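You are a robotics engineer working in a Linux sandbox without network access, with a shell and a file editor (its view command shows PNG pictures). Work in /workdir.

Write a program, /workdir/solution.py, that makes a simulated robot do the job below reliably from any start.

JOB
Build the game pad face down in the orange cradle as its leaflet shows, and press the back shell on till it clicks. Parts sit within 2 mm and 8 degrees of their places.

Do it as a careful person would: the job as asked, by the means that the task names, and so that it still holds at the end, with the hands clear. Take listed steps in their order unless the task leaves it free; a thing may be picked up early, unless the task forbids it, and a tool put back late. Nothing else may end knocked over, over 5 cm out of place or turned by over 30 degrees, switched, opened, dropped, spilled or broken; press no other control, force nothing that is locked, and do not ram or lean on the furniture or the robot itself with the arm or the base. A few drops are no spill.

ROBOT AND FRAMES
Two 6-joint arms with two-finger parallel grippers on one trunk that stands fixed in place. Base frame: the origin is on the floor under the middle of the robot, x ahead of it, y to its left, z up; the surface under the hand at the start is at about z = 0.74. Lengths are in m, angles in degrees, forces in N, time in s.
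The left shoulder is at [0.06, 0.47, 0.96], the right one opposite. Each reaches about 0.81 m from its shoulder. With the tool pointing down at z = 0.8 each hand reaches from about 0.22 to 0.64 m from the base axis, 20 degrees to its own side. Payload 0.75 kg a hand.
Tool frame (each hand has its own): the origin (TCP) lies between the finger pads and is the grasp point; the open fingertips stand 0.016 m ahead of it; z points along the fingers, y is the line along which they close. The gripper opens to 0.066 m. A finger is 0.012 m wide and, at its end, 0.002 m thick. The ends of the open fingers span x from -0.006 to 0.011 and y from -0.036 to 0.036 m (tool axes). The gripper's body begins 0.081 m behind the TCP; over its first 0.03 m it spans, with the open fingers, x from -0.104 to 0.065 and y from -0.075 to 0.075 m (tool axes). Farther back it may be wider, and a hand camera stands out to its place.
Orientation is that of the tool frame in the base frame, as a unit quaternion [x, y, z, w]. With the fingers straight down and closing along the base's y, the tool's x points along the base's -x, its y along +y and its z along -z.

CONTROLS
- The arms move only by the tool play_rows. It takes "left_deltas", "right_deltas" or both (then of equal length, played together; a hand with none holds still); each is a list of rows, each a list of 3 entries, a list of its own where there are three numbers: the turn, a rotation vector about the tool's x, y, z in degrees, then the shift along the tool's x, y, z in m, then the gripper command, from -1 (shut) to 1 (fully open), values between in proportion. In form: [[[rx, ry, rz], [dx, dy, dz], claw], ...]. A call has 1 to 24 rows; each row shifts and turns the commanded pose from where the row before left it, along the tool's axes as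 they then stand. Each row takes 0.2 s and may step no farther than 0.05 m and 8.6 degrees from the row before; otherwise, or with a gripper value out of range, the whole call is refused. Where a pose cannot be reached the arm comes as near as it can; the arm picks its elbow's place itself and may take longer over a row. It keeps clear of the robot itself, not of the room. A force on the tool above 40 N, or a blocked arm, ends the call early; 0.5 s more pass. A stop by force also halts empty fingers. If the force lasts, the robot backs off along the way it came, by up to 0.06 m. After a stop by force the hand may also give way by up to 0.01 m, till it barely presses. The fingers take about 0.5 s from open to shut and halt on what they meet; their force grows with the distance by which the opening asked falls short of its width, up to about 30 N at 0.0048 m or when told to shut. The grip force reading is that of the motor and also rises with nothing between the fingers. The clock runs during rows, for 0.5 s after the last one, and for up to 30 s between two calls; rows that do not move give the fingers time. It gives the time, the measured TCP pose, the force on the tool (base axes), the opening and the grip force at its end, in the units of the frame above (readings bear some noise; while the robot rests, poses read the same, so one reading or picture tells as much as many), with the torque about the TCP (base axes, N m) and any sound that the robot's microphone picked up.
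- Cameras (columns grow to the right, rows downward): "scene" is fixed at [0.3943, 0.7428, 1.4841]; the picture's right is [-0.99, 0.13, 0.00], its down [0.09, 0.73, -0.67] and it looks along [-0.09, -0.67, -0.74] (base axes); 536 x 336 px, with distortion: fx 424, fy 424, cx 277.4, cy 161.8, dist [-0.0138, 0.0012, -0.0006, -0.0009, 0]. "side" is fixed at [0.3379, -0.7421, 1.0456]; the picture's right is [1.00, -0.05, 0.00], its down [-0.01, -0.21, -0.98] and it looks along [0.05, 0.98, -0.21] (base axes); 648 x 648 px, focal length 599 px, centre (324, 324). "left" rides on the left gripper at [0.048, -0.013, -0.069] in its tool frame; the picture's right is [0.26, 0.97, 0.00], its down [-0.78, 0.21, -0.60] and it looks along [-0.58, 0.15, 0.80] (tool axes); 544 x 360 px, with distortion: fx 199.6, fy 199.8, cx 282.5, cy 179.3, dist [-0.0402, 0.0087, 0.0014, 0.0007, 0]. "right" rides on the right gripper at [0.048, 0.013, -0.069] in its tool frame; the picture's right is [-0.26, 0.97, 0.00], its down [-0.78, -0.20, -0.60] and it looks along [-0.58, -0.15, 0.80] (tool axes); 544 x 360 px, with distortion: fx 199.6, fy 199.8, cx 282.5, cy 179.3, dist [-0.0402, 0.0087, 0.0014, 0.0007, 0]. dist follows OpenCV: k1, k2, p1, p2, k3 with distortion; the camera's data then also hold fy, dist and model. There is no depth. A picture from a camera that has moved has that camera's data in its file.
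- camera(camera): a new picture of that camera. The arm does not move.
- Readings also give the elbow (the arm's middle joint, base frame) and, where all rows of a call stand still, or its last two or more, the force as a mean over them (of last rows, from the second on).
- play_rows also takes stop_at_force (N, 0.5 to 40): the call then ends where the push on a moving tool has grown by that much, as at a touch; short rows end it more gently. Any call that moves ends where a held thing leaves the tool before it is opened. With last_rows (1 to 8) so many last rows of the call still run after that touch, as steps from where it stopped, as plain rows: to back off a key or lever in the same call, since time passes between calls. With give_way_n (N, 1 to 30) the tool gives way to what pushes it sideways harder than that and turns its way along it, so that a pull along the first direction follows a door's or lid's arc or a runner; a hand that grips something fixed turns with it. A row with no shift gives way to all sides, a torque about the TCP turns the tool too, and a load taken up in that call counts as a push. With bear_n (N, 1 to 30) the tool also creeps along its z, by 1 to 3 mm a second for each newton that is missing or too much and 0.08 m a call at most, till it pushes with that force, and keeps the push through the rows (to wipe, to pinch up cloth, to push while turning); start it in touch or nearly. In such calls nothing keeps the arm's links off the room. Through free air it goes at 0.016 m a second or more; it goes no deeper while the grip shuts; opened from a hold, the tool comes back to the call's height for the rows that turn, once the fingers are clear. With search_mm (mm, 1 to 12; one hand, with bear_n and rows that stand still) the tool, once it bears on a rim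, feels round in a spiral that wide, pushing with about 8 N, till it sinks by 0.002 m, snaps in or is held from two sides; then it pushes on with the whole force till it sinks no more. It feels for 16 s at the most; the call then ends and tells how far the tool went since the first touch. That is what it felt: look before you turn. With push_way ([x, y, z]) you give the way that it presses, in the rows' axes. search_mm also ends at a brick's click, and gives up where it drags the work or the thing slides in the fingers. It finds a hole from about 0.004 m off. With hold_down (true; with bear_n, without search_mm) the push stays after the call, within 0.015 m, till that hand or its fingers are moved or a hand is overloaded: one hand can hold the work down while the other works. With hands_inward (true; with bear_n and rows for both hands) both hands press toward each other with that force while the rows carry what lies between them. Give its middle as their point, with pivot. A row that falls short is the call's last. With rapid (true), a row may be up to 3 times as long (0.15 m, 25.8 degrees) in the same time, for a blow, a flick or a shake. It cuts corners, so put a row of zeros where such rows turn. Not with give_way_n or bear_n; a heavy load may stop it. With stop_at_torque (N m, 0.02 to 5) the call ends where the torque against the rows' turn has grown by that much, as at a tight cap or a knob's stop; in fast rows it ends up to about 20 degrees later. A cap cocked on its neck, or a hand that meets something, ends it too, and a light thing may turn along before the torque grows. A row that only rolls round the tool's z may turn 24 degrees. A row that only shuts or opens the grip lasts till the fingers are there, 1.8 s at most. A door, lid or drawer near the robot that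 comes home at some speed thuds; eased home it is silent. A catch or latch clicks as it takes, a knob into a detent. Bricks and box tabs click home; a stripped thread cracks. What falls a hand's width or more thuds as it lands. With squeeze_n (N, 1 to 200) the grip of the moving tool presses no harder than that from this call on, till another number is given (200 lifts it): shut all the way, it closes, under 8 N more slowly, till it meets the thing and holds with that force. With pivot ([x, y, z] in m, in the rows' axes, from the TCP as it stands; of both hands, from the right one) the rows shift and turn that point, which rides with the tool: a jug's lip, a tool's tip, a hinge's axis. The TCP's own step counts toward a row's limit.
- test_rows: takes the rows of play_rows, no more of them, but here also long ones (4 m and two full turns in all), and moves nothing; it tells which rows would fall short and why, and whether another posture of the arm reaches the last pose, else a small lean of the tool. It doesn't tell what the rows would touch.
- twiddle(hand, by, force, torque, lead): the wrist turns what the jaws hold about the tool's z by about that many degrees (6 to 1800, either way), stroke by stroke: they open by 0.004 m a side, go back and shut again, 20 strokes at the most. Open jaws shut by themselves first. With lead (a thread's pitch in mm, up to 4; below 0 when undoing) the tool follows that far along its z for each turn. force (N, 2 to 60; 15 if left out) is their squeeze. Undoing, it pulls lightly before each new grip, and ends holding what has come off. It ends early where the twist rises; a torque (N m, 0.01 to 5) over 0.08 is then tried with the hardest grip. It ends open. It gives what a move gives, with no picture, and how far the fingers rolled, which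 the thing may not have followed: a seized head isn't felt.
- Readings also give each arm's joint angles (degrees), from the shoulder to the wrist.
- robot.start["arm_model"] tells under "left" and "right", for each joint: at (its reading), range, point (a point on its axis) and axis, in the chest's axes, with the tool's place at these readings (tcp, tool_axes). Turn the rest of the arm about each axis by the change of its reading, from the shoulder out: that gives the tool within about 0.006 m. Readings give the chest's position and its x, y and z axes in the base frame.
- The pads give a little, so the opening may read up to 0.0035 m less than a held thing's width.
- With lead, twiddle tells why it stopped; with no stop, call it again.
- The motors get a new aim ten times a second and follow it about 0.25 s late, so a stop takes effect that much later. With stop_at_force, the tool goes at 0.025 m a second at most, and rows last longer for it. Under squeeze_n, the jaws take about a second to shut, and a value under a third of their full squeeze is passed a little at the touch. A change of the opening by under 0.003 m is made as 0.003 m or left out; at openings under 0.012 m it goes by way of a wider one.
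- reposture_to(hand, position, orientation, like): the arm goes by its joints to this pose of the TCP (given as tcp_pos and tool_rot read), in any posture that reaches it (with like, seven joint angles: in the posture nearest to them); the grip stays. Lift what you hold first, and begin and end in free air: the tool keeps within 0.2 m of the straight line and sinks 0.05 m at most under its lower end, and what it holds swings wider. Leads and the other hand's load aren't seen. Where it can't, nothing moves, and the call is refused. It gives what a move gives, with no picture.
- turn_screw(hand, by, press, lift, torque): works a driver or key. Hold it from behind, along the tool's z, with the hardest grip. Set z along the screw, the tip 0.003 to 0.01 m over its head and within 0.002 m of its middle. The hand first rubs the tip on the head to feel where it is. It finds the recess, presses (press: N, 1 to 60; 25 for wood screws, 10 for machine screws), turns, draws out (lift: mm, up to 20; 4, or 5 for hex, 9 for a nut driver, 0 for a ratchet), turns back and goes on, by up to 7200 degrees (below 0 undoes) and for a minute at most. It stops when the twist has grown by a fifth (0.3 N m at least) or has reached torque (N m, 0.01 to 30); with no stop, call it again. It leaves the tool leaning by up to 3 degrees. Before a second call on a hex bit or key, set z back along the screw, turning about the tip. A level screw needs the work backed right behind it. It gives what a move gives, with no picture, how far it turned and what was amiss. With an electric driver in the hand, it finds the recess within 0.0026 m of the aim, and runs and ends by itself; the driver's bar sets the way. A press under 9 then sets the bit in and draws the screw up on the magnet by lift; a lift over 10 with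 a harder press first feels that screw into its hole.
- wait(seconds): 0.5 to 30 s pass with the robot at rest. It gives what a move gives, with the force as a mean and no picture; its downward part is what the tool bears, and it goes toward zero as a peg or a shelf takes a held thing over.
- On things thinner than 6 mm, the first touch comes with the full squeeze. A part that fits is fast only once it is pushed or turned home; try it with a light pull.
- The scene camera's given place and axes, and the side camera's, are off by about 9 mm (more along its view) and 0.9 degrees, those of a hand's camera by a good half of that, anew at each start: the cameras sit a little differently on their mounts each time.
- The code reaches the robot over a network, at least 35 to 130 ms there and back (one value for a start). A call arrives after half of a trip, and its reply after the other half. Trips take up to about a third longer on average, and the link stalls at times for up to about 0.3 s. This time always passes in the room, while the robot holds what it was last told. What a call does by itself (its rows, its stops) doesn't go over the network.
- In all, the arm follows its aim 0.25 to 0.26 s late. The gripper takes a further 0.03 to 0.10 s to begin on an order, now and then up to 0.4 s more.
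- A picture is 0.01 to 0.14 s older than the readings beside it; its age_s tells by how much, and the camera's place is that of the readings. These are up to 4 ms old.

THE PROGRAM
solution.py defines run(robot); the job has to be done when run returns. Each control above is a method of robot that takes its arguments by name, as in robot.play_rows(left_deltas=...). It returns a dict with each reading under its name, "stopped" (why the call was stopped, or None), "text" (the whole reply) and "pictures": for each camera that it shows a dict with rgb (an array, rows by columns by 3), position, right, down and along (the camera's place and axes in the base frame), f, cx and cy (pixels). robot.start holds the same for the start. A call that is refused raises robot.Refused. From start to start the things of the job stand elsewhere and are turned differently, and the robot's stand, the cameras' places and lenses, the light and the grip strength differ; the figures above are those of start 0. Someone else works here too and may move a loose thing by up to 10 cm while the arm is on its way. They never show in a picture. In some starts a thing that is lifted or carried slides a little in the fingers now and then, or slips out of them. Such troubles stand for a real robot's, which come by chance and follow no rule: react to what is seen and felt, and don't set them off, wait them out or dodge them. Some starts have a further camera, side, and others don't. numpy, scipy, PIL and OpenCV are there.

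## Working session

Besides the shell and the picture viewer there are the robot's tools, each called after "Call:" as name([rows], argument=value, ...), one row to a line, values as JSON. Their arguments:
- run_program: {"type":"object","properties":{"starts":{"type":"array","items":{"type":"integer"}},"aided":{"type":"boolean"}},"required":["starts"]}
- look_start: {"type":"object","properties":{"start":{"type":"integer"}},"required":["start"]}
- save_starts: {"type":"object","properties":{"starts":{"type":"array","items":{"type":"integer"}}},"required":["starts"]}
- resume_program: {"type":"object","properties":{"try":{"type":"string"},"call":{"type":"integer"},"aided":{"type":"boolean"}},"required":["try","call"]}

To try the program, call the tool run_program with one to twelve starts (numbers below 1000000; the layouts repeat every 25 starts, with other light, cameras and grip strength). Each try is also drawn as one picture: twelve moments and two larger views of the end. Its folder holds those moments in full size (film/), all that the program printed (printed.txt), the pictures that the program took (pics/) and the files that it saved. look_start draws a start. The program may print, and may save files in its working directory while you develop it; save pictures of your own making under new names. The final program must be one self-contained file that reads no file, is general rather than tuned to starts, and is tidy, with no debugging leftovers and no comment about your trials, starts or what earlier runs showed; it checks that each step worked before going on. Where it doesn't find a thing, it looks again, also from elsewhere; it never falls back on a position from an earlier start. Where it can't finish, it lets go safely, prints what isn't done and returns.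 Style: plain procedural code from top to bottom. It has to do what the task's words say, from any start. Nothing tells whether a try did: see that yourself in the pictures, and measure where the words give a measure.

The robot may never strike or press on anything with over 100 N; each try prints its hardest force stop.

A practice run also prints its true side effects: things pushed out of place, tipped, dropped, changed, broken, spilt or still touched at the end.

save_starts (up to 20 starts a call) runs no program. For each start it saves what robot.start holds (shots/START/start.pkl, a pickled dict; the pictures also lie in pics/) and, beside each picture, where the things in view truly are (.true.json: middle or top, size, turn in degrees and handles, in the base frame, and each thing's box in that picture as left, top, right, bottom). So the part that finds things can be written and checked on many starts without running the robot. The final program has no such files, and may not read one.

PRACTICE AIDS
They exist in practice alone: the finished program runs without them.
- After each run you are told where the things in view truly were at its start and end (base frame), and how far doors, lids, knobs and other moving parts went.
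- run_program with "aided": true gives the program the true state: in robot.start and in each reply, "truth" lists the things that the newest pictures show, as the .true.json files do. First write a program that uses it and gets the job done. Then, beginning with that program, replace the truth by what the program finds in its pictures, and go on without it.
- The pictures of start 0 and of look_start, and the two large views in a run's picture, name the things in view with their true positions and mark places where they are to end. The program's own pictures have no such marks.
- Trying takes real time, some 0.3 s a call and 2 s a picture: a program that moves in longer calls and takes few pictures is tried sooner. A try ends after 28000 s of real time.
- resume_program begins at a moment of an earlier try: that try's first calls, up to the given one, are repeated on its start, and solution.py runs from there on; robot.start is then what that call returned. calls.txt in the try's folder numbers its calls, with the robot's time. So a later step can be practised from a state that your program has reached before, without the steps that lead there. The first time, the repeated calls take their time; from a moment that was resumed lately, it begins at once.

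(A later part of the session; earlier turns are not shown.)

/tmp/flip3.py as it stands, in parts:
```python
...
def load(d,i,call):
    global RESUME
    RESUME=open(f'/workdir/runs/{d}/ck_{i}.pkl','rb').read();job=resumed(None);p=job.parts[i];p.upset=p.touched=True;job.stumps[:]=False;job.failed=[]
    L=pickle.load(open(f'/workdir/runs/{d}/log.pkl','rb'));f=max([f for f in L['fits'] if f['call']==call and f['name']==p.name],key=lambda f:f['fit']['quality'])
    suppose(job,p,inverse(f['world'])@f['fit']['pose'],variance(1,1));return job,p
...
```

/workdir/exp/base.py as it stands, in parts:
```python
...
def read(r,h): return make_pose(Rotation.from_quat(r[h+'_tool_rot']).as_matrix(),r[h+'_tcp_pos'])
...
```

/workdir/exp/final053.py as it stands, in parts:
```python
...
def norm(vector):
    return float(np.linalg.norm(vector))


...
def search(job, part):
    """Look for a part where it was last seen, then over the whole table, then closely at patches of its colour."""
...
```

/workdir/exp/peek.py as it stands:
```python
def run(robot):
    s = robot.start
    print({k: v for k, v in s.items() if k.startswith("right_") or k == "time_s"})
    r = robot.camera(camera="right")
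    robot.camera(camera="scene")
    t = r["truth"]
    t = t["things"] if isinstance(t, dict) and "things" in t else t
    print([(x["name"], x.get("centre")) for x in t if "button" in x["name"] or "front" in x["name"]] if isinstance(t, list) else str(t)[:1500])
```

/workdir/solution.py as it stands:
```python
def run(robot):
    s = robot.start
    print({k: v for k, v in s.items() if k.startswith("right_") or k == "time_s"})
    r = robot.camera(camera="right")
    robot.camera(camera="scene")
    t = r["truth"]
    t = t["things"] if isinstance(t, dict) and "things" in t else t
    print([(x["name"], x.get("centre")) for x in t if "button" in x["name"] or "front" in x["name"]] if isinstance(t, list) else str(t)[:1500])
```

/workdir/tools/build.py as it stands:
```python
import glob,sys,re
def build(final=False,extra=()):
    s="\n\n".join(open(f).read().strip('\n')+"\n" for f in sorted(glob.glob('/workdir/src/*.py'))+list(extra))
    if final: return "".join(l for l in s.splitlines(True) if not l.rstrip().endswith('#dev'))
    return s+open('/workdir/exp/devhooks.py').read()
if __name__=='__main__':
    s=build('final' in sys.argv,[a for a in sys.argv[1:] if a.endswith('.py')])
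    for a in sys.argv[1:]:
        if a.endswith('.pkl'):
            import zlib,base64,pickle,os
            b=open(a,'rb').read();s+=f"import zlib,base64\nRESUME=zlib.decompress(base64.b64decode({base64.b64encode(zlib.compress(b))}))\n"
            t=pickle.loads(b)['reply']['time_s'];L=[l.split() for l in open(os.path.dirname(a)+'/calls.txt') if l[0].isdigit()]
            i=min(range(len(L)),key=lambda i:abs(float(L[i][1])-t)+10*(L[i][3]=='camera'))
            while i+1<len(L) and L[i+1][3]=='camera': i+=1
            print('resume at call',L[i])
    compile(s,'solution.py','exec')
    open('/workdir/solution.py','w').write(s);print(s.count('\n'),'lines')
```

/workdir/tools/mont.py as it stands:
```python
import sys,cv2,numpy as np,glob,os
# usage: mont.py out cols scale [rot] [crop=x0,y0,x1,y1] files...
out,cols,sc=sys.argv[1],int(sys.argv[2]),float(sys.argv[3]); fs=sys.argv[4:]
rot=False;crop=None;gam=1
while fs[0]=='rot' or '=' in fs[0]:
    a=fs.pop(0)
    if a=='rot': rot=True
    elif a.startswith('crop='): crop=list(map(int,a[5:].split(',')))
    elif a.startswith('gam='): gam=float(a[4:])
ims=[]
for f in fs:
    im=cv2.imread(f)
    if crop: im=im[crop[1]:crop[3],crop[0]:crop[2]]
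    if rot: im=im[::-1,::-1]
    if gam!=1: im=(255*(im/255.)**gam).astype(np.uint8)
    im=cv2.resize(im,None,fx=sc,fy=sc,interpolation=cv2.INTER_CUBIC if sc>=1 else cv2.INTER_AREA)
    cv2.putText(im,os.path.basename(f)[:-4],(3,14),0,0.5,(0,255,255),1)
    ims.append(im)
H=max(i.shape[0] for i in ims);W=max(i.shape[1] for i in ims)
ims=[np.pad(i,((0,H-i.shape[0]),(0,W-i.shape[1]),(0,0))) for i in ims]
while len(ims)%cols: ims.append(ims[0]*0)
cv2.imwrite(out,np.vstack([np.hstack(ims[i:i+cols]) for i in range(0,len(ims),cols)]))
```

```bash
cd /workdir && python tools/build.py final && python - <<'E'
import glob,re,collections,numpy as np
D=collections.defaultdict(list);R=collections.defaultdict(list)
for f in sorted(glob.glob('runs/*/notes.txt')):
    if int(f[5:8])<20: continue
    name=None;last=None
    for l in open(f):
        m=re.search(r'\] plan (.*?) (left|right) w.* lean (\d+) tilt (\d+)',l)
        if m: name=m[1].split()[-1] if 'button' in m[1] and 'pad' not in m[1] else m[1].replace('first ','').replace('second ','');lean=int(m[3]);tilt=int(m[4]);last=None
        m=re.search(r'closed ([\d.]+) of ([\d.]+)',l)
        if m and name and tilt<20:
            d=float(m[2])-float(m[1])
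            if -2<d<4.5: D[name,float(m[2])].append(d);last=d
        m=re.search(r'RESULT (.*?) (True|False|unseen)',l)
        if m and last is not None: R[name].append((last,m[2]=='True',f[5:17],l[:6]));last=None
for k,v in sorted(D.items()):
    if len(v)>5: print(k,len(v),np.percentile(v,(1,10,50,90,99,100)).round(1))
for k in('button','menu key','direction key'):
    v=R[k];print(k,[(a,sum(1 for x in v if a<=x[0]<a+.5),sum(1 for x in v if a<=x[0]<a+.5 and not x[1])) for a in np.arange(0,4.5,.5).tolist()])
print([x for x in R['button'] if x[0]>2.2][:12])
E
grep -n "def button_faces" -A4 src/c_models.py; grep -n "def key_faces" -A5 src/c_models.py; grep -n "def make_part" -B14 -A14 src/c_models.py | head -48; grep -n "def finger_levels" -B3 -A14 src/c_models.py
```

```text
2120 lines
('back shell', 58.0) 55 [0.  0.6 0.7 1.  1.  1. ]
('button', 15.0) 186 [0.9 1.1 1.2 1.4 1.8 1.9]
('button contact pad', 38.0) 57 [1.2 1.5 1.9 2.1 2.3 2.3]
('circuit board', 13.8) 16 [0.5 0.6 0.7 0.9 0.9 0.9]
('circuit board', 27.8) 37 [0.6 0.6 0.7 0.8 0.9 0.9]
('direction contact pad', 38.0) 77 [1.3 1.5 1.8 2.2 2.3 2.3]
('direction contact pad', 46.0) 9 [0.9 1.1 1.5 1.9 2.2 2.2]
('direction key', 30.0) 65 [0.7 0.9 1.  1.6 1.6 1.7]
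('front shell', 58.0) 97 [0.9 0.9 1.  1.  1.1 1.2]
('menu contact pad', 26.0) 7 [1.4 1.5 1.6 1.9 1.9 1.9]
('menu contact pad', 36.0) 50 [1.  1.7 2.2 2.6 2.9 3. ]
('menu key', 9.4) 65 [-1.7  0.9  1.   1.   1.1  1.1]
('menu key', 15.0) 65 [0.8 0.9 1.  1.1 1.1 1.1]
button [(0.0, 0, 0), (0.5, 3, 0), (1.0, 133, 2), (1.5, 4, 0), (2.0, 0, 0), (2.5, 0, 0), (3.0, 0, 0), (3.5, 0, 0), (4.0, 0, 0)]
menu key [(0.0, 0, 0), (0.5, 25, 1), (1.0, 49, 2), (1.5, 0, 0), (2.0, 0, 0), (2.5, 0, 0), (3.0, 0, 0), (3.5, 0, 0), (4.0, 0, 0)]
direction key [(0.0, 0, 0), (0.5, 6, 0), (1.0, 25, 2), (1.5, 5, 0), (2.0, 0, 0), (2.5, 0, 0), (3.0, 0, 0), (3.5, 0, 0), (4.0, 0, 0)]
[]
59:def button_faces(colour):
60-    """Glare makes the white button look wider than the others."""
61-    glare = 0.4 * (colour == "white")
62-    return key_faces(colour, circle(11.1 + glare), circle(15.2 + glare), 12.4, 14.4)
63-
55:def key_faces(colour, stem, flange, stem_length, height):
56-    return slab(colour, stem, 0, stem_length) + slab(colour, flange, stem_length, height)
57-
58-
59-def button_faces(colour):
60-    """Glare makes the white button look wider than the others."""
99-
100-# Lengths in mm. bite: how far the fingertips pass the point gripped; floor: the lowest they may come, over the
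101-# part's foot; play: how well it is lined up over its guides. Heights over the seat: it meets the guides at gate,
102-# surely is in them below inside, is released at let_go and is never aimed under lowest. squeeze: the grip in N.
103-KINDS = {
104-    "cradle": {},
105-    "shell": dict(bite=4, floor=3, play=1.0, gate=6.4, inside=3.5, let_go=0.8, lowest=-1.2, squeeze=25),
106-    "key": dict(bite=3.5, floor=5, play=0.5, gate=12.4, inside=9.6, let_go=7.7, lowest=6.8, squeeze=30),
107-    "pad": dict(bite=2.5, floor=-1.5, play=0.7, gate=4.6, inside=2.8, let_go=1.5, lowest=-0.5, squeeze=10),
108-    "board": dict(bite=3, floor=3.5, play=0.7, gate=6.9, inside=3.5, let_go=1, lowest=-1, squeeze=20),
109-    "lid": dict(bite=4, floor=4, play=0.5, gate=2.6, inside=1.9, let_go=1.3, lowest=-0.7, squeeze=25),
110-}
111-
112-
113:def make_part(name, kind, faces, turns, seat, grips, **own_heights):
114-    """turns: how many turns about z look alike; grips: (x, y, z, turn of the hand, width)."""
115-    mesh = make_mesh(faces)
116-    return SimpleNamespace(name=name, kind=kind, mesh=mesh, paint=faces[0][0], size=np.ptp(mesh.start, axis=0),
117-                           turns=turns, seat=shift(*np.array(seat) * MM), grips=grips, pose=None, parent=None,
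118-                           sure=False, touched=False, upset=False, done=False, tries=0, missed=[], hints=[],
119-                           **{**KINDS[kind], **own_heights})
120-
121-
122:def make_parts():
123-    """The cradle, then the parts in the order of the leaflet."""
124-    across = [(x, 0, 9, turn, 58) for turn in (0, 180) for x in (0, -20, 20, -38, 38)]
125-    pins = (0, 19), (0, -19)
126-    sides = [(0, y, 1, 90, 38) for y in (0, -6, 6, -10, 10)] + [(x, 0, 1, 0, 46) for x in (0, -8, 8)]
127-    menu_key = key_faces("yellow", box(11.4, 5.2), box(15, 9.4), 11.4, 13.8)
128-    return [
129-        make_part("cradle", "cradle", cradle_faces(), 2, (0, 0, 0), []),
130-        make_part("front shell", "shell", front_shell_faces(["steel"] * 4), 1, (0, 0, 11), across),
131-        *[make_part(name, "key", menu_key, 2, (x, -11, -2.5), [(0, 0, 12.6, 0, 9.4), (0, 0, 12.6, 90, 15)],
132-                    gate=11.4, inside=8.4) for name, x in (("first menu key", -9.5), ("second menu key", 9.5))],
133-        make_part("direction key", "key", key_faces("black", cross(25.3, 8.3), circle(30, corners=32), 12.4, 14.6),
134-                  4, (45, 0, -3.5), [(0, 0, 13.5, turn, 30) for turn in range(0, 90, 15)]),
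135-        *[make_part(colour + " button", "key", button_faces(colour), 24, (0, 0, -3.3), [(0, 0, 13.4, 0, 15)])
136-          for colour in BUTTON_COLOURS],
81-    return loft("charcoal", [(outline, 0), (outline, 16), (rounded(167.6, 57.6, 12.8), 16.8)])
82-
83-
84:def finger_levels(opening, side):
85-    """Cross sections of one finger in the tool's frame, from its root to its tip."""
86-    sections = ((-68, -26, 24, 7, 27), (-51, -23, 30, 6, 25), (-40, -19.5, 28, 5.3, 21), (-30, -15.5, 20, 4.4, 18),
87-                (-20, -13.04, 17.12, 3.49, 14.1), (16.46, 0, 9.87, -0.06, 1.69))
88-    return [(box(front - rear, thick, (front + rear) / 2, side * (opening / MM / 2 + gap + thick / 2)), z)
89-            for z, rear, front, gap, thick in sections]
90-
91-
92-def finger_mesh(opening):
93-    faces = []
94-    for side in (1, -1):
95-        levels = finger_levels(opening, side)
96-        faces += loft("finger", levels[-2:]) + loft("vague", levels[:-1])
97-    return make_mesh(faces)
98-
```

```bash
cd /workdir && cp exp/peek.py solution.py
```

```text
(no output)
```

Call:
resume_program(try="runs/052_start724", call=216, aided=true)

```text
start 724: the program ran to its end; ended at 313 s after 2 calls; force stops 0; side effects: pad orange is still touched; picture: runs/054_start724/film.png
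truly, at the start (base frame, m): front shell middle [0.426, 0.033, 0.752], turned -96.0 degrees; direction key middle [0.54, 0.101, 0.747], turned 2.0 degrees; pad button middle [0.6, -0.168, 0.747], turned 75.0 degrees; pad button middle [0.542, -0.192, 0.747], turned -171.0 degrees; pad button middle [0.598, -0.029, 0.747], turned -54.0 degrees; pad button middle [0.614, 0.02, 0.747], turned -74.0 degrees; menu key middle [0.552, 0.22, 0.747], turned 107.0 degrees; menu key middle [0.465, 0.142, 0.747], turned 171.0 degrees; direction contact pad middle [0.318, 0.082, 0.748], turned -101.0 degrees; button contact pad middle [0.334, 0.018, 0.75], turned -103.0 degrees; menu contact pad middle [0.32, -0.054, 0.75], turned -100.0 degrees; pad circuit board middle [0.328, -0.2, 0.753], turned -79.0 degrees; back shell middle [0.414, -0.177, 0.748], turned -90.0 degrees; clock oscillator middle [0.465, -0.375, 0.751], turned -90.0 degrees; pink cloth middle [0.516, 0.383, 0.759], its own corners [[0.488, 0.344, 0.741], [0.443, 0.415, 0.76], [0.446, 0.357, 0.757], [0.647, 0.319, 0.757]], 23% lying open; program chip middle [0.52, -0.375, 0.749], turned -90.0 degrees
truly, at the end (base frame, m): front shell middle [0.513, -0.065, 0.763], turned -90.0 degrees; direction key middle [0.513, -0.11, 0.755], turned 0.0 degrees; pad button middle [0.523, -0.01, 0.762], turned 105.0 degrees; pad button middle [0.542, -0.192, 0.747], turned -171.0 degrees; pad button middle [0.598, -0.029, 0.747], turned -54.0 degrees; pad button middle [0.614, 0.02, 0.747], turned -74.0 degrees; menu key middle [0.502, -0.074, 0.755], turned -91.0 degrees; menu key middle [0.502, -0.055, 0.755], turned 90.0 degrees; direction contact pad middle [0.318, 0.082, 0.748], turned -101.0 degrees;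 button contact pad middle [0.334, 0.018, 0.75], turned -103.0 degrees; menu contact pad middle [0.32, -0.054, 0.75], turned -100.0 degrees; pad circuit board middle [0.328, -0.2, 0.753], turned -79.0 degrees; back shell middle [0.414, -0.177, 0.748], turned -90.0 degrees; leaflet middle [0.772, -0.049, 0.873], turned -96.0 degrees; contact cleaner can middle [0.333, 0.615, 0.792], turned -90.0 degrees; pink cloth middle [0.516, 0.383, 0.759], its own corners [[0.488, 0.344, 0.741], [0.443, 0.415, 0.76], [0.446, 0.357, 0.757], [0.647, 0.319, 0.757]], 23% lying open
{'time_s': 313.1, 'right_tcp_pos': [0.5264, -0.0219, 0.7785], 'right_tool_rot': [-0.234, 0.943, 0.08, 0.223], 'right_contact_force': [-5.3, -5.7, 2.2], 'right_moment': [0.06, 0.01, 0.02], 'right_gripper_width': 0.0138, 'right_gripper_force': 31.0, 'right_joint angles': [45.5, 56.2, 0.0, 57.6, -8.4, 39.7, 22.8], 'right_elbow': [0.2579, -0.2678, 1.0772]}
[('front shell', [0.513, -0.065, 0.763]), ('pad button', [0.523, -0.01, 0.762]), ('pad button', [0.542, -0.192, 0.747]), ('pad button', [0.598, -0.029, 0.747]), ('pad button', [0.614, 0.02, 0.747]), ('button contact pad', [0.334, 0.018, 0.75])]
```

```bash
cd /workdir && python tools/build.py final && python tools/mont.py /tmp/m.png 5 2.4 crop=225,85,345,205 gam=0.6 runs/052_start724/pics/{241,244,246}_right.png $(ls runs/054_start724/pics/*right.png | tail -1) $(ls runs/053_start724/pics/*right.png | tail -1)
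```

```text
2120 lines
```

View /tmp/m.png

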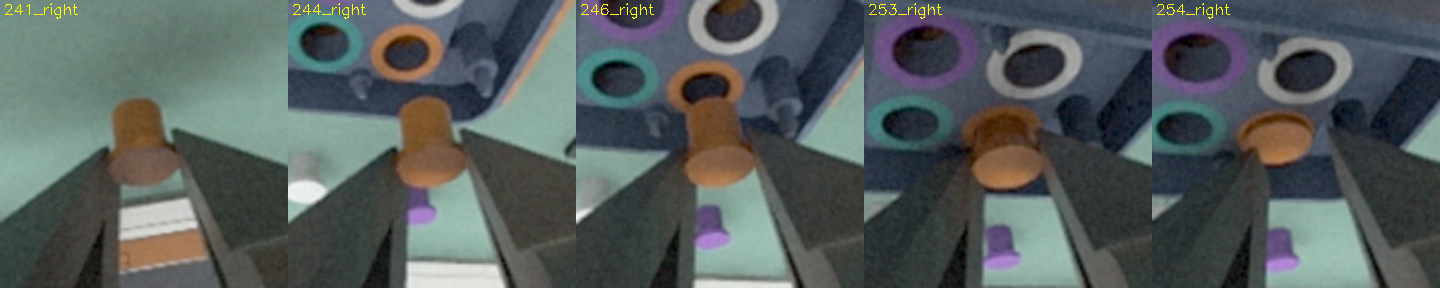

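```bash
cd /workdir && export OMP_NUM_THREADS=1 && grep -n "def front_shell_faces" -A20 src/c_models.py | cut -c1-150; cat > exp/letgo_stat.py <<'E'
import glob,pickle,re,numpy as np
OUT=[]
for f in sorted(glob.glob('runs/*/log.pkl')):
    if int(f[5:8])<20: continue
    try: C=pickle.load(open(f,'rb'))['calls'];N=open(f[:-7]+'notes.txt').read().splitlines()
    except Exception: continue
    ev=[(int(m[1]),m[2]) for l in N if (m:=re.match(r'\[(\d+)\] ((?:plan|RESULT|put down|REVIEW) .*)',l))]
    prev=None
    for i,c in enumerate(C):
        r=c[2]
        if c[0]=='play_rows' and prev and 'squeeze_n' in c[1]:
            h='left' if 'left_deltas' in c[1] else 'right';ask=(c[1][h+'_deltas'][0][2]+1)*33
            if prev[h+'_gripper_force']>7 and ask>5 and ask<65:
                plan=[t for k,t in ev if k<=i and t[:4]=='plan'][-1:];nxt=[t for k,t in ev if k>=i-1][:1]
                if plan and nxt and nxt[0][:6]=='RESULT':
                    OUT.append((f[5:-8],i,ask,r[h+'_gripper_width']*1e3,np.linalg.norm(np.subtract(r[h+'_tcp_pos'],prev[h+'_tcp_pos']))*1e3,r['time_s']-prev['time_s'],plan[0],nxt[0]))
        if c[0]!='camera' and 'left_tcp_pos' in r: prev=r
pickle.dump(OUT,open('/tmp/letgo.pkl','wb'))
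print(len(OUT),'short',np.percentile([o[2]-o[3] for o in OUT],(1,10,50,90,97,99)).round(1),'shift',np.percentile([o[4] for o in OUT],(50,90,97,99)).round(1))
for o in OUT:
    if o[2]-o[3]>0.7 or o[4]>2.2: print(o[0],o[1],*[round(x,1) for x in o[2:6]],re.sub(r' g\d.* lean',' lean',o[6][5:].split(' tilt')[0]),re.search('True|False|unseen',o[7])[0])
E
timeout 560 python exp/letgo_stat.py | head -50
```

```text
19:def front_shell_faces(ring_colours):
20-    inside = rounded(159.1, 49.1, 8.4)
21-    round_holes = [circle(12, x, y) for x, y in BUTTON_HOLES]
22-    menu_holes = [box(12.45, 6.05, x, -11) for x in (-9.5, 9.5)]
23-    cross_holes = [cross(26.7, 9.7, 45)]
24-    faces = (slab("navy", rounded(168, 58.1, 12.9), 0, 14, [inside])
25-             + slab("navy", rounded(162.2, 52.3, 10), 14, 16.6, [inside])
26-             + slab("navy", inside, 0, 3, round_holes + menu_holes + cross_holes)
27-             + slab("navy", rounded(38, 38, 1.5, -45), 3, 8.9, round_holes)
28-             + slab("navy", rounded(38, 12, 1.5, 0, -11), 3, 8.9, menu_holes)
29-             + slab("navy", rounded(32, 32, 1.5, 45), 3, 8.9, cross_holes))
30-    for colour, (x, y), hole in zip(ring_colours, BUTTON_HOLES, round_holes):
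31-        faces += slab(colour, circle(17.7, x, y), 8.9, 9.1, [hole])
32-    for x, y in ((45, 19), (45, -19), (-45, 19), (-45, -19), (12, 3), (-12, 3)):
33-        faces += pin(x, y, 5.6, 11.5, 3.15, 12.3, 16.1)
34-    return faces + pin(72, 6, 8, 16.1, 4, 21, 23) + pin(-72, 6, 8, 16.1, 4, 21, 23)
35-
36-
37-def guide(length, width, x, y, outward):
38-    """A block of the cradle with its inner top edge cut away."""
39-    foot, (dx, dy) = box(length, width, x, y), 2.5 * np.array(outward)
1111 short [-0.6 -0.4  0.   0.4  0.6  0.6] shift [1.2 2.7 3.5 4.2]
020_start113 35 61.4 60.8 2.7 1.0 front shell left (0, 0, 9, 0, 58) lean -10 cost 0.47 spot None q [-47.  33. 104.  -9.  35.  39.] True
020_start113 137 18.2 17.6 2.8 1.1 orange button right (0, 0, 13.4, 0, 15) lean -40 cost 3.26 spot None q [ 46.  53.  72. -51.  47.  97.] True
020_start113 165 18.2 18.7 2.2 1.0 teal button left (0, 0, 13.4, 0, 15) lean -19 cost 0.61 spot None q [-42.  57.  55.   5.  49. -13.] True
020_start113 191 18.2 18.0 2.9 1.3 white button left (0, 0, 13.4, 0, 15) lean 0 cost 0.07 spot None q [-30.  43.  83.  -0.  54. -10.] True
020_start113 250 39.8 39.2 2.5 1.0 menu contact pad left (0, 6.5, 1, 90, 36) lean -10 cost 0.67 spot None q [-70.  51.  69.  17.  75. -85.] True
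020_start113 347 61.7 61.2 2.5 1.0 back shell left (-20, 0, 9, 0, 58) lean -19 cost 0.83 spot None q [-57.  57.  58. -12.  49.  34.] True
020_start114 34 61.5 61.9 3.1 1.0 front shell right (0, 0, 9, 0, 58) lean 10 cost 0.15 spot None q [ 58.  54.  62.   6.  56. 148.] True
020_start114 159 18.4 18.9 2.5 1.0 orange button right (0, 0, 13.4, 0, 15) lean 19 cost 0.59 spot None q [27. 52. 67.  7. 79. 19.] True
020_start114 185 18.3 17.8 2.2 1.1 teal button left (0, 0, 13.4, 0, 15) lean 27 cost 1.13 spot None q [ -38.   58.   58.  -13.   39. -153.] True
020_start114 236 18.4 18.9 2.8 1.8 purple button right (0, 0, 13.4, 0, 15) lean -10 cost 0.37 spot None q [ 27.  48.  73.  -8.  66. 133.] True
020_start116 93 18.6 19.0 2.8 1.0 first menu key right (0, 0, 12.6, 90, 15) lean 10 cost 0.26 spot None q [ 46.  45.  80.   5.  46. 158.] True
020_start116 169 18.3 18.9 4.2 1.1 orange button right (0, 0, 13.4, 0, 15) lean -19 cost 0.99 spot None q [ 27.  50.  71. -17.  46.  52.] True
020_start118 38 61.5 62.1 2.8 1.1 front shell left (-20, 0, 9, 180, 58) lean 19 cost 0.93 spot None q [-21.  43.  87. -23.  55. -69.] True
020_start118 345 41.7 41.3 2.2 1.0 button contact pad left (0, 6, 1, 90, 38) lean 10 cost 0.98 spot None q [-51.  48.  76. -11.  61. -62.] True
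020_start119 40 61.5 62.0 2.3 1.3 front shell right (0, 0, 9, 0, 58) lean -10 cost 4.07 spot None q [51. 61. 47. -1. 62.  8.] True
020_start119 219 18.3 18.7 2.3 1.0 white button right (0, 0, 13.4, 0, 15) lean 10 cost 0.33 spot None q [  46.   37.   96.  -10.   40. -132.] True
020_start119 273 39.7 39.3 2.3 1.0 menu contact pad right (0, 6.5, 1, 90, 36) lean -10 cost 0.34 spot None q [ 52.  39.  94. -12.  43.  68.] True
020_start119 382 41.7 41.3 2.3 1.0 button contact pad right (0, 10, 1, 90, 38) lean 10 cost 1.30 spot None q [  56.   41.   90.  -12.   44. -114.] True
020_start119 431 61.8 62.2 3.3 1.3 back shell right (0, 0, 9, 0, 58) lean 10 cost 0.15 spot None q [ 36.  35. 101.  -9.  52. -41.] False
020_start120 261 18.3 18.6 2.8 1.0 purple button right (0, 0, 13.4, 0, 15) lean -27 cost 1.42 spot None q [ 39.  41.  91. -35.  52. 110.] True
020_start120 290 30.0 29.7 2.5 1.0 menu contact pad right (7, 0, 1, 180, 26) lean -27 cost 1.89 spot None q [ 61.  48.  71.   0.  52. -20.] True
020_start120 338 42.0 42.3 2.6 0.9 direction contact pad right (0, -10, 1, 90, 38) lean -19 cost 1.34 spot None q [ 62.  54.  64. -21.  54.  74.] True
020_start121 139 33.0 33.4 2.5 1.1 direction key right (0, 0, 13.5, 0, 30) lean -19 cost 0.55 spot None q [ 57.  57.  56. -18.  56.  59.] True
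020_start121 212 18.3 17.8 3.1 1.0 white button right (0, 0, 13.4, 0, 15) lean 34 cost 2.17 spot None q [ 29.  62.  52.  24.  37. 139.] True
020_start121 235 18.3 17.8 2.6 1.1 purple button right (0, 0, 13.4, 0, 15) lean 19 cost 0.70 spot None q [ 46.  30. 112.  28.  44.  62.] True
020_start122 299 39.0 38.9 2.3 1.0 menu contact pad right (0, 6.5, 1, 270, 36) lean -19 cost 1.88 spot None q [  63.   32.  104.    2.   44. -108.] True
020_start123 205 18.3 18.7 3.7 1.4 teal button right (0, 0, 13.4, 0, 15) lean -34 cost 2.19 spot None q [ 38.  60.  55.  10.  32. -17.] True
020_start123 230 18.3 18.7 2.5 1.0 white button right (0, 0, 13.4, 0, 15) lean -34 cost 1.80 spot None q [ 26.  50.  76.  44.  46. -92.] True
020_start123 283 30.2 30.6 2.3 1.3 menu contact pad left (-7, 0, 1, 180, 26) lean 40 cost 3.18 spot None q [ -56.   44.   83.  -24.   42. -115.] True
021_start100 174 17.8 18.4 3.7 1.4 teal button left (0, 0, 13.4, 0, 15) lean -19 True
021_start100 202 18.4 19.0 3.3 1.4 white button right (0, 0, 13.4, 0, 15) lean -34 True
021_start102 80 13.0 11.4 0.8 1.0 first menu key left (0, 0, 12.6, 0, 9.4) lean 27 unseen
021_start103 37 61.5 62.2 3.2 1.0 front shell left (-20, 0, 9, 180, 58) lean 19 True
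021_start103 136 33.4 32.9 2.4 1.3 direction key right (0, 0, 13.5, 0, 30) lean -34 True
021_start104 206 18.4 18.9 3.1 1.1 teal button right (0, 0, 13.4, 0, 15) lean -34 True
021_start104 229 18.4 18.9 2.9 1.0 white button right (0, 0, 13.4, 0, 15) lean 19 True
021_start104 260 18.4 19.1 3.0 1.0 purple button left (0, 0, 13.4, 0, 15) lean -27 True
021_start108 33 61.4 60.8 2.5 1.0 front shell left (0, 0, 9, 180, 58) lean 10 True
021_start108 220 18.2 18.0 3.1 1.0 white button left (0, 0, 13.4, 0, 15) lean 10 True
021_start108 245 18.2 17.6 2.6 0.9 purple button right (0, 0, 13.4, 0, 15) lean -27 True
021_start108 448 61.4 60.8 4.2 1.3 back shell left (20, 0, 9, 0, 58) lean 10 False
021_start116 74 18.6 19.0 3.1 1.1 first menu key right (0, 0, 12.6, 90, 15) lean 10 True
021_start116 155 18.4 18.9 2.8 1.3 orange button right (0, 0, 13.4, 0, 15) lean -19 True
021_start116 180 18.3 18.9 2.3 1.0 teal button right (0, 0, 13.4, 0, 15) lean -19 True
021_start116 351 61.8 62.2 2.5 1.0 back shell right (0, 0, 9, 0, 58) lean 10 False
021_start117 255 18.1 17.6 3.9 1.1 white button right (0, 0, 13.4, 0, 15) lean 10 True
021_start121 239 18.3 17.8 2.8 1.1 purple button right (0, 0, 13.4, 0, 15) lean -19 True
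021_start121 312 41.0 41.0 2.8 1.4 direction contact pad right (0, -10, 1, 90, 38) lean -10 True
021_start121 383 61.8 62.2 3.9 1.1 back shell right (0, 0, 9, 0, 58) lean 19 FalseTraceback (most recent call last):
  File "/workdir/exp/letgo_stat.py", line 21, in <module>
    if o[2]-o[3]>0.7 or o[4]>2.2: print(o[0],o[1],*[round(x,1) for x in o[2:6]],re.sub(r' g\d.* lean',' lean',o[6][5:].split(' tilt')[0]),re.search('True|False|unseen',o[7])[0])
                                  ~~~~~^^^^^^^^^^^^^^^^^^^^^^^^^^^^^^^^^^^^^^^^^^^^^^^^^^^^^^^^^^^^^^^^^^^^^^^^^^^^^^^^^^^^^^^^^^^^^^^^^^^^^^^^^^^^^^^^^^^^^^^^^^^^^^^^^^^^^^^^^^
BrokenPipeError: [Errno 32] Broken pipe
```

```bash
cd /workdir && ls && ls src && wc -l solution.py && grep -n "def let_go" -A70 src/i_job.py
```

```text
exp
pics
runs
shots
solution.py
src
start0
tools
v
a_kin.py
b_mesh.py
c_models.py
d_vision.py
e_belief.py
f_seeing.py
g_moving.py
h_plan.py
i_job.py
2120 solution.py
269:def let_go(job, arm, part, parent):
270-    """Open the fingers a little and draw the hand back. What stays caught on them is set back and freed."""
271-    attach(job, part, parent)
272-    low, opening = where(arm), arm.opening + LEAVING_GAPE + 0.5 * MM if arm.opening < 0.05 else WIDEST
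273-    for _ in range(3):
274-        set_jaws(job, arm, opening)
275-        if job.reply[arm.hand + "_gripper_force"] > 3.5:
276-            note("STILL SQUEEZING")  #dev
277-            set_jaws(job, arm, opening + 0.003)
278-        nudge(job, arm, shift(0, 0, 0.015) @ where(arm) @ shift(0, 0, -0.015))
279-        set_jaws(job, arm, WIDEST)
280-        if arm.opening > 0.05:
281-            return
282-        note("WEDGED", arm.opening)  #dev
283-        opening = arm.opening - 0.004
284-        nudge(job, arm, shift(0, 0, 0.003) @ low, touching=True)
285-
286-
287-def put_down(job, plan, part):
288-    """Set a held part down: at the planned spot, or at a free one near by, or else where it came from."""
289-    arm, spot = plan.arm, plan.start
290-    spots = sorted(free_spots(job, part, [yaw_of(where(part))]), key=lambda free: apart(free, where(part)))
291-    for choice in ([] if plan.spot is None else [plan.spot]) + spots[:200:10]:
292-        turn = easiest_turn(job, arm, part, choice, 25 if choice is plan.spot else 8)
293-        if turn is not None:
294-            spot = choice @ turn
295-            break
296-    travel(job, arm, tool_for(part, spot, 12))
297-    watch_load(job, arm, part)
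298-    nudge(job, arm, tool_for(part, spot, -1), touching=True)
299-    note("put down at", height_over(part, spot), truth_of(part))  #dev
300-    let_go(job, arm, part, None)
301-    part.sure = False
302-
303-
304-def put_in(job, plan, part):
305-    """Bring a held part into its seat and let go of it there. False, still holding it, if it won't go in."""
306-    arm, base = plan.arm, base_of(job, part)
307-
308-    def seating_turn():
309-        return easiest_turn(job, arm, part, shift(0, 0, part.let_go * MM) @ where(base) @ part.seat, plan.strain + 8)
310-
311-    turn = seating_turn()
312-    if turn is None:
313-        return False
314-    seat = part.seat @ turn
315-    if part.size[0] > 0.1:
316-        aside = where(base)[:3, 1] * -0.045 * np.sign(where(base)[0, 1])
317-        travel(job, arm, shift(*aside) @ tool_for(part, where(base) @ seat, part.gate + 30))
318-        watch_load(job, arm, part)
319-        nudge(job, arm, tool_for(part, where(base) @ seat, part.gate + 20))
320-    else:
321-        travel(job, arm, tool_for(part, where(base) @ seat, part.gate + 22))
322-        watch_load(job, arm, part)
323-    for twist in (0, 1, -1, 0):
324-        twisted = seat @ rot("z", twist * np.degrees(2.4 * part.play * MM / max(part.size[0], 0.03)))
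325-        nudge(job, arm, tool_for(part, where(base) @ twisted, part.gate + 7))
326-        watch_load(job, arm, part)
327-        if angle_between(part.pose, inverse(plan.grasp)) > 6 and seating_turn() is None:
328-            break
329-        entered = feed_in(job, arm, part, twisted)
330-        if base is job.shell:
331-            loosen(job, base, variance((0, 0, 0.3), (0.5, 0.5, 0)))
332-        if entered:
333-            let_go(job, arm, part, base)
334-            return True
335-        nudge(job, arm, shift(0, 0, 0.005) @ where(arm), touching=True)
336-        loosen(job, part, grip_doubt(part.pose, (0.5, 3, 0.5), (0.3, 0.05, 0.3)))
337-    job.failed.append(where(base) @ seat @ plan.grasp)
338-    return False
339-
```

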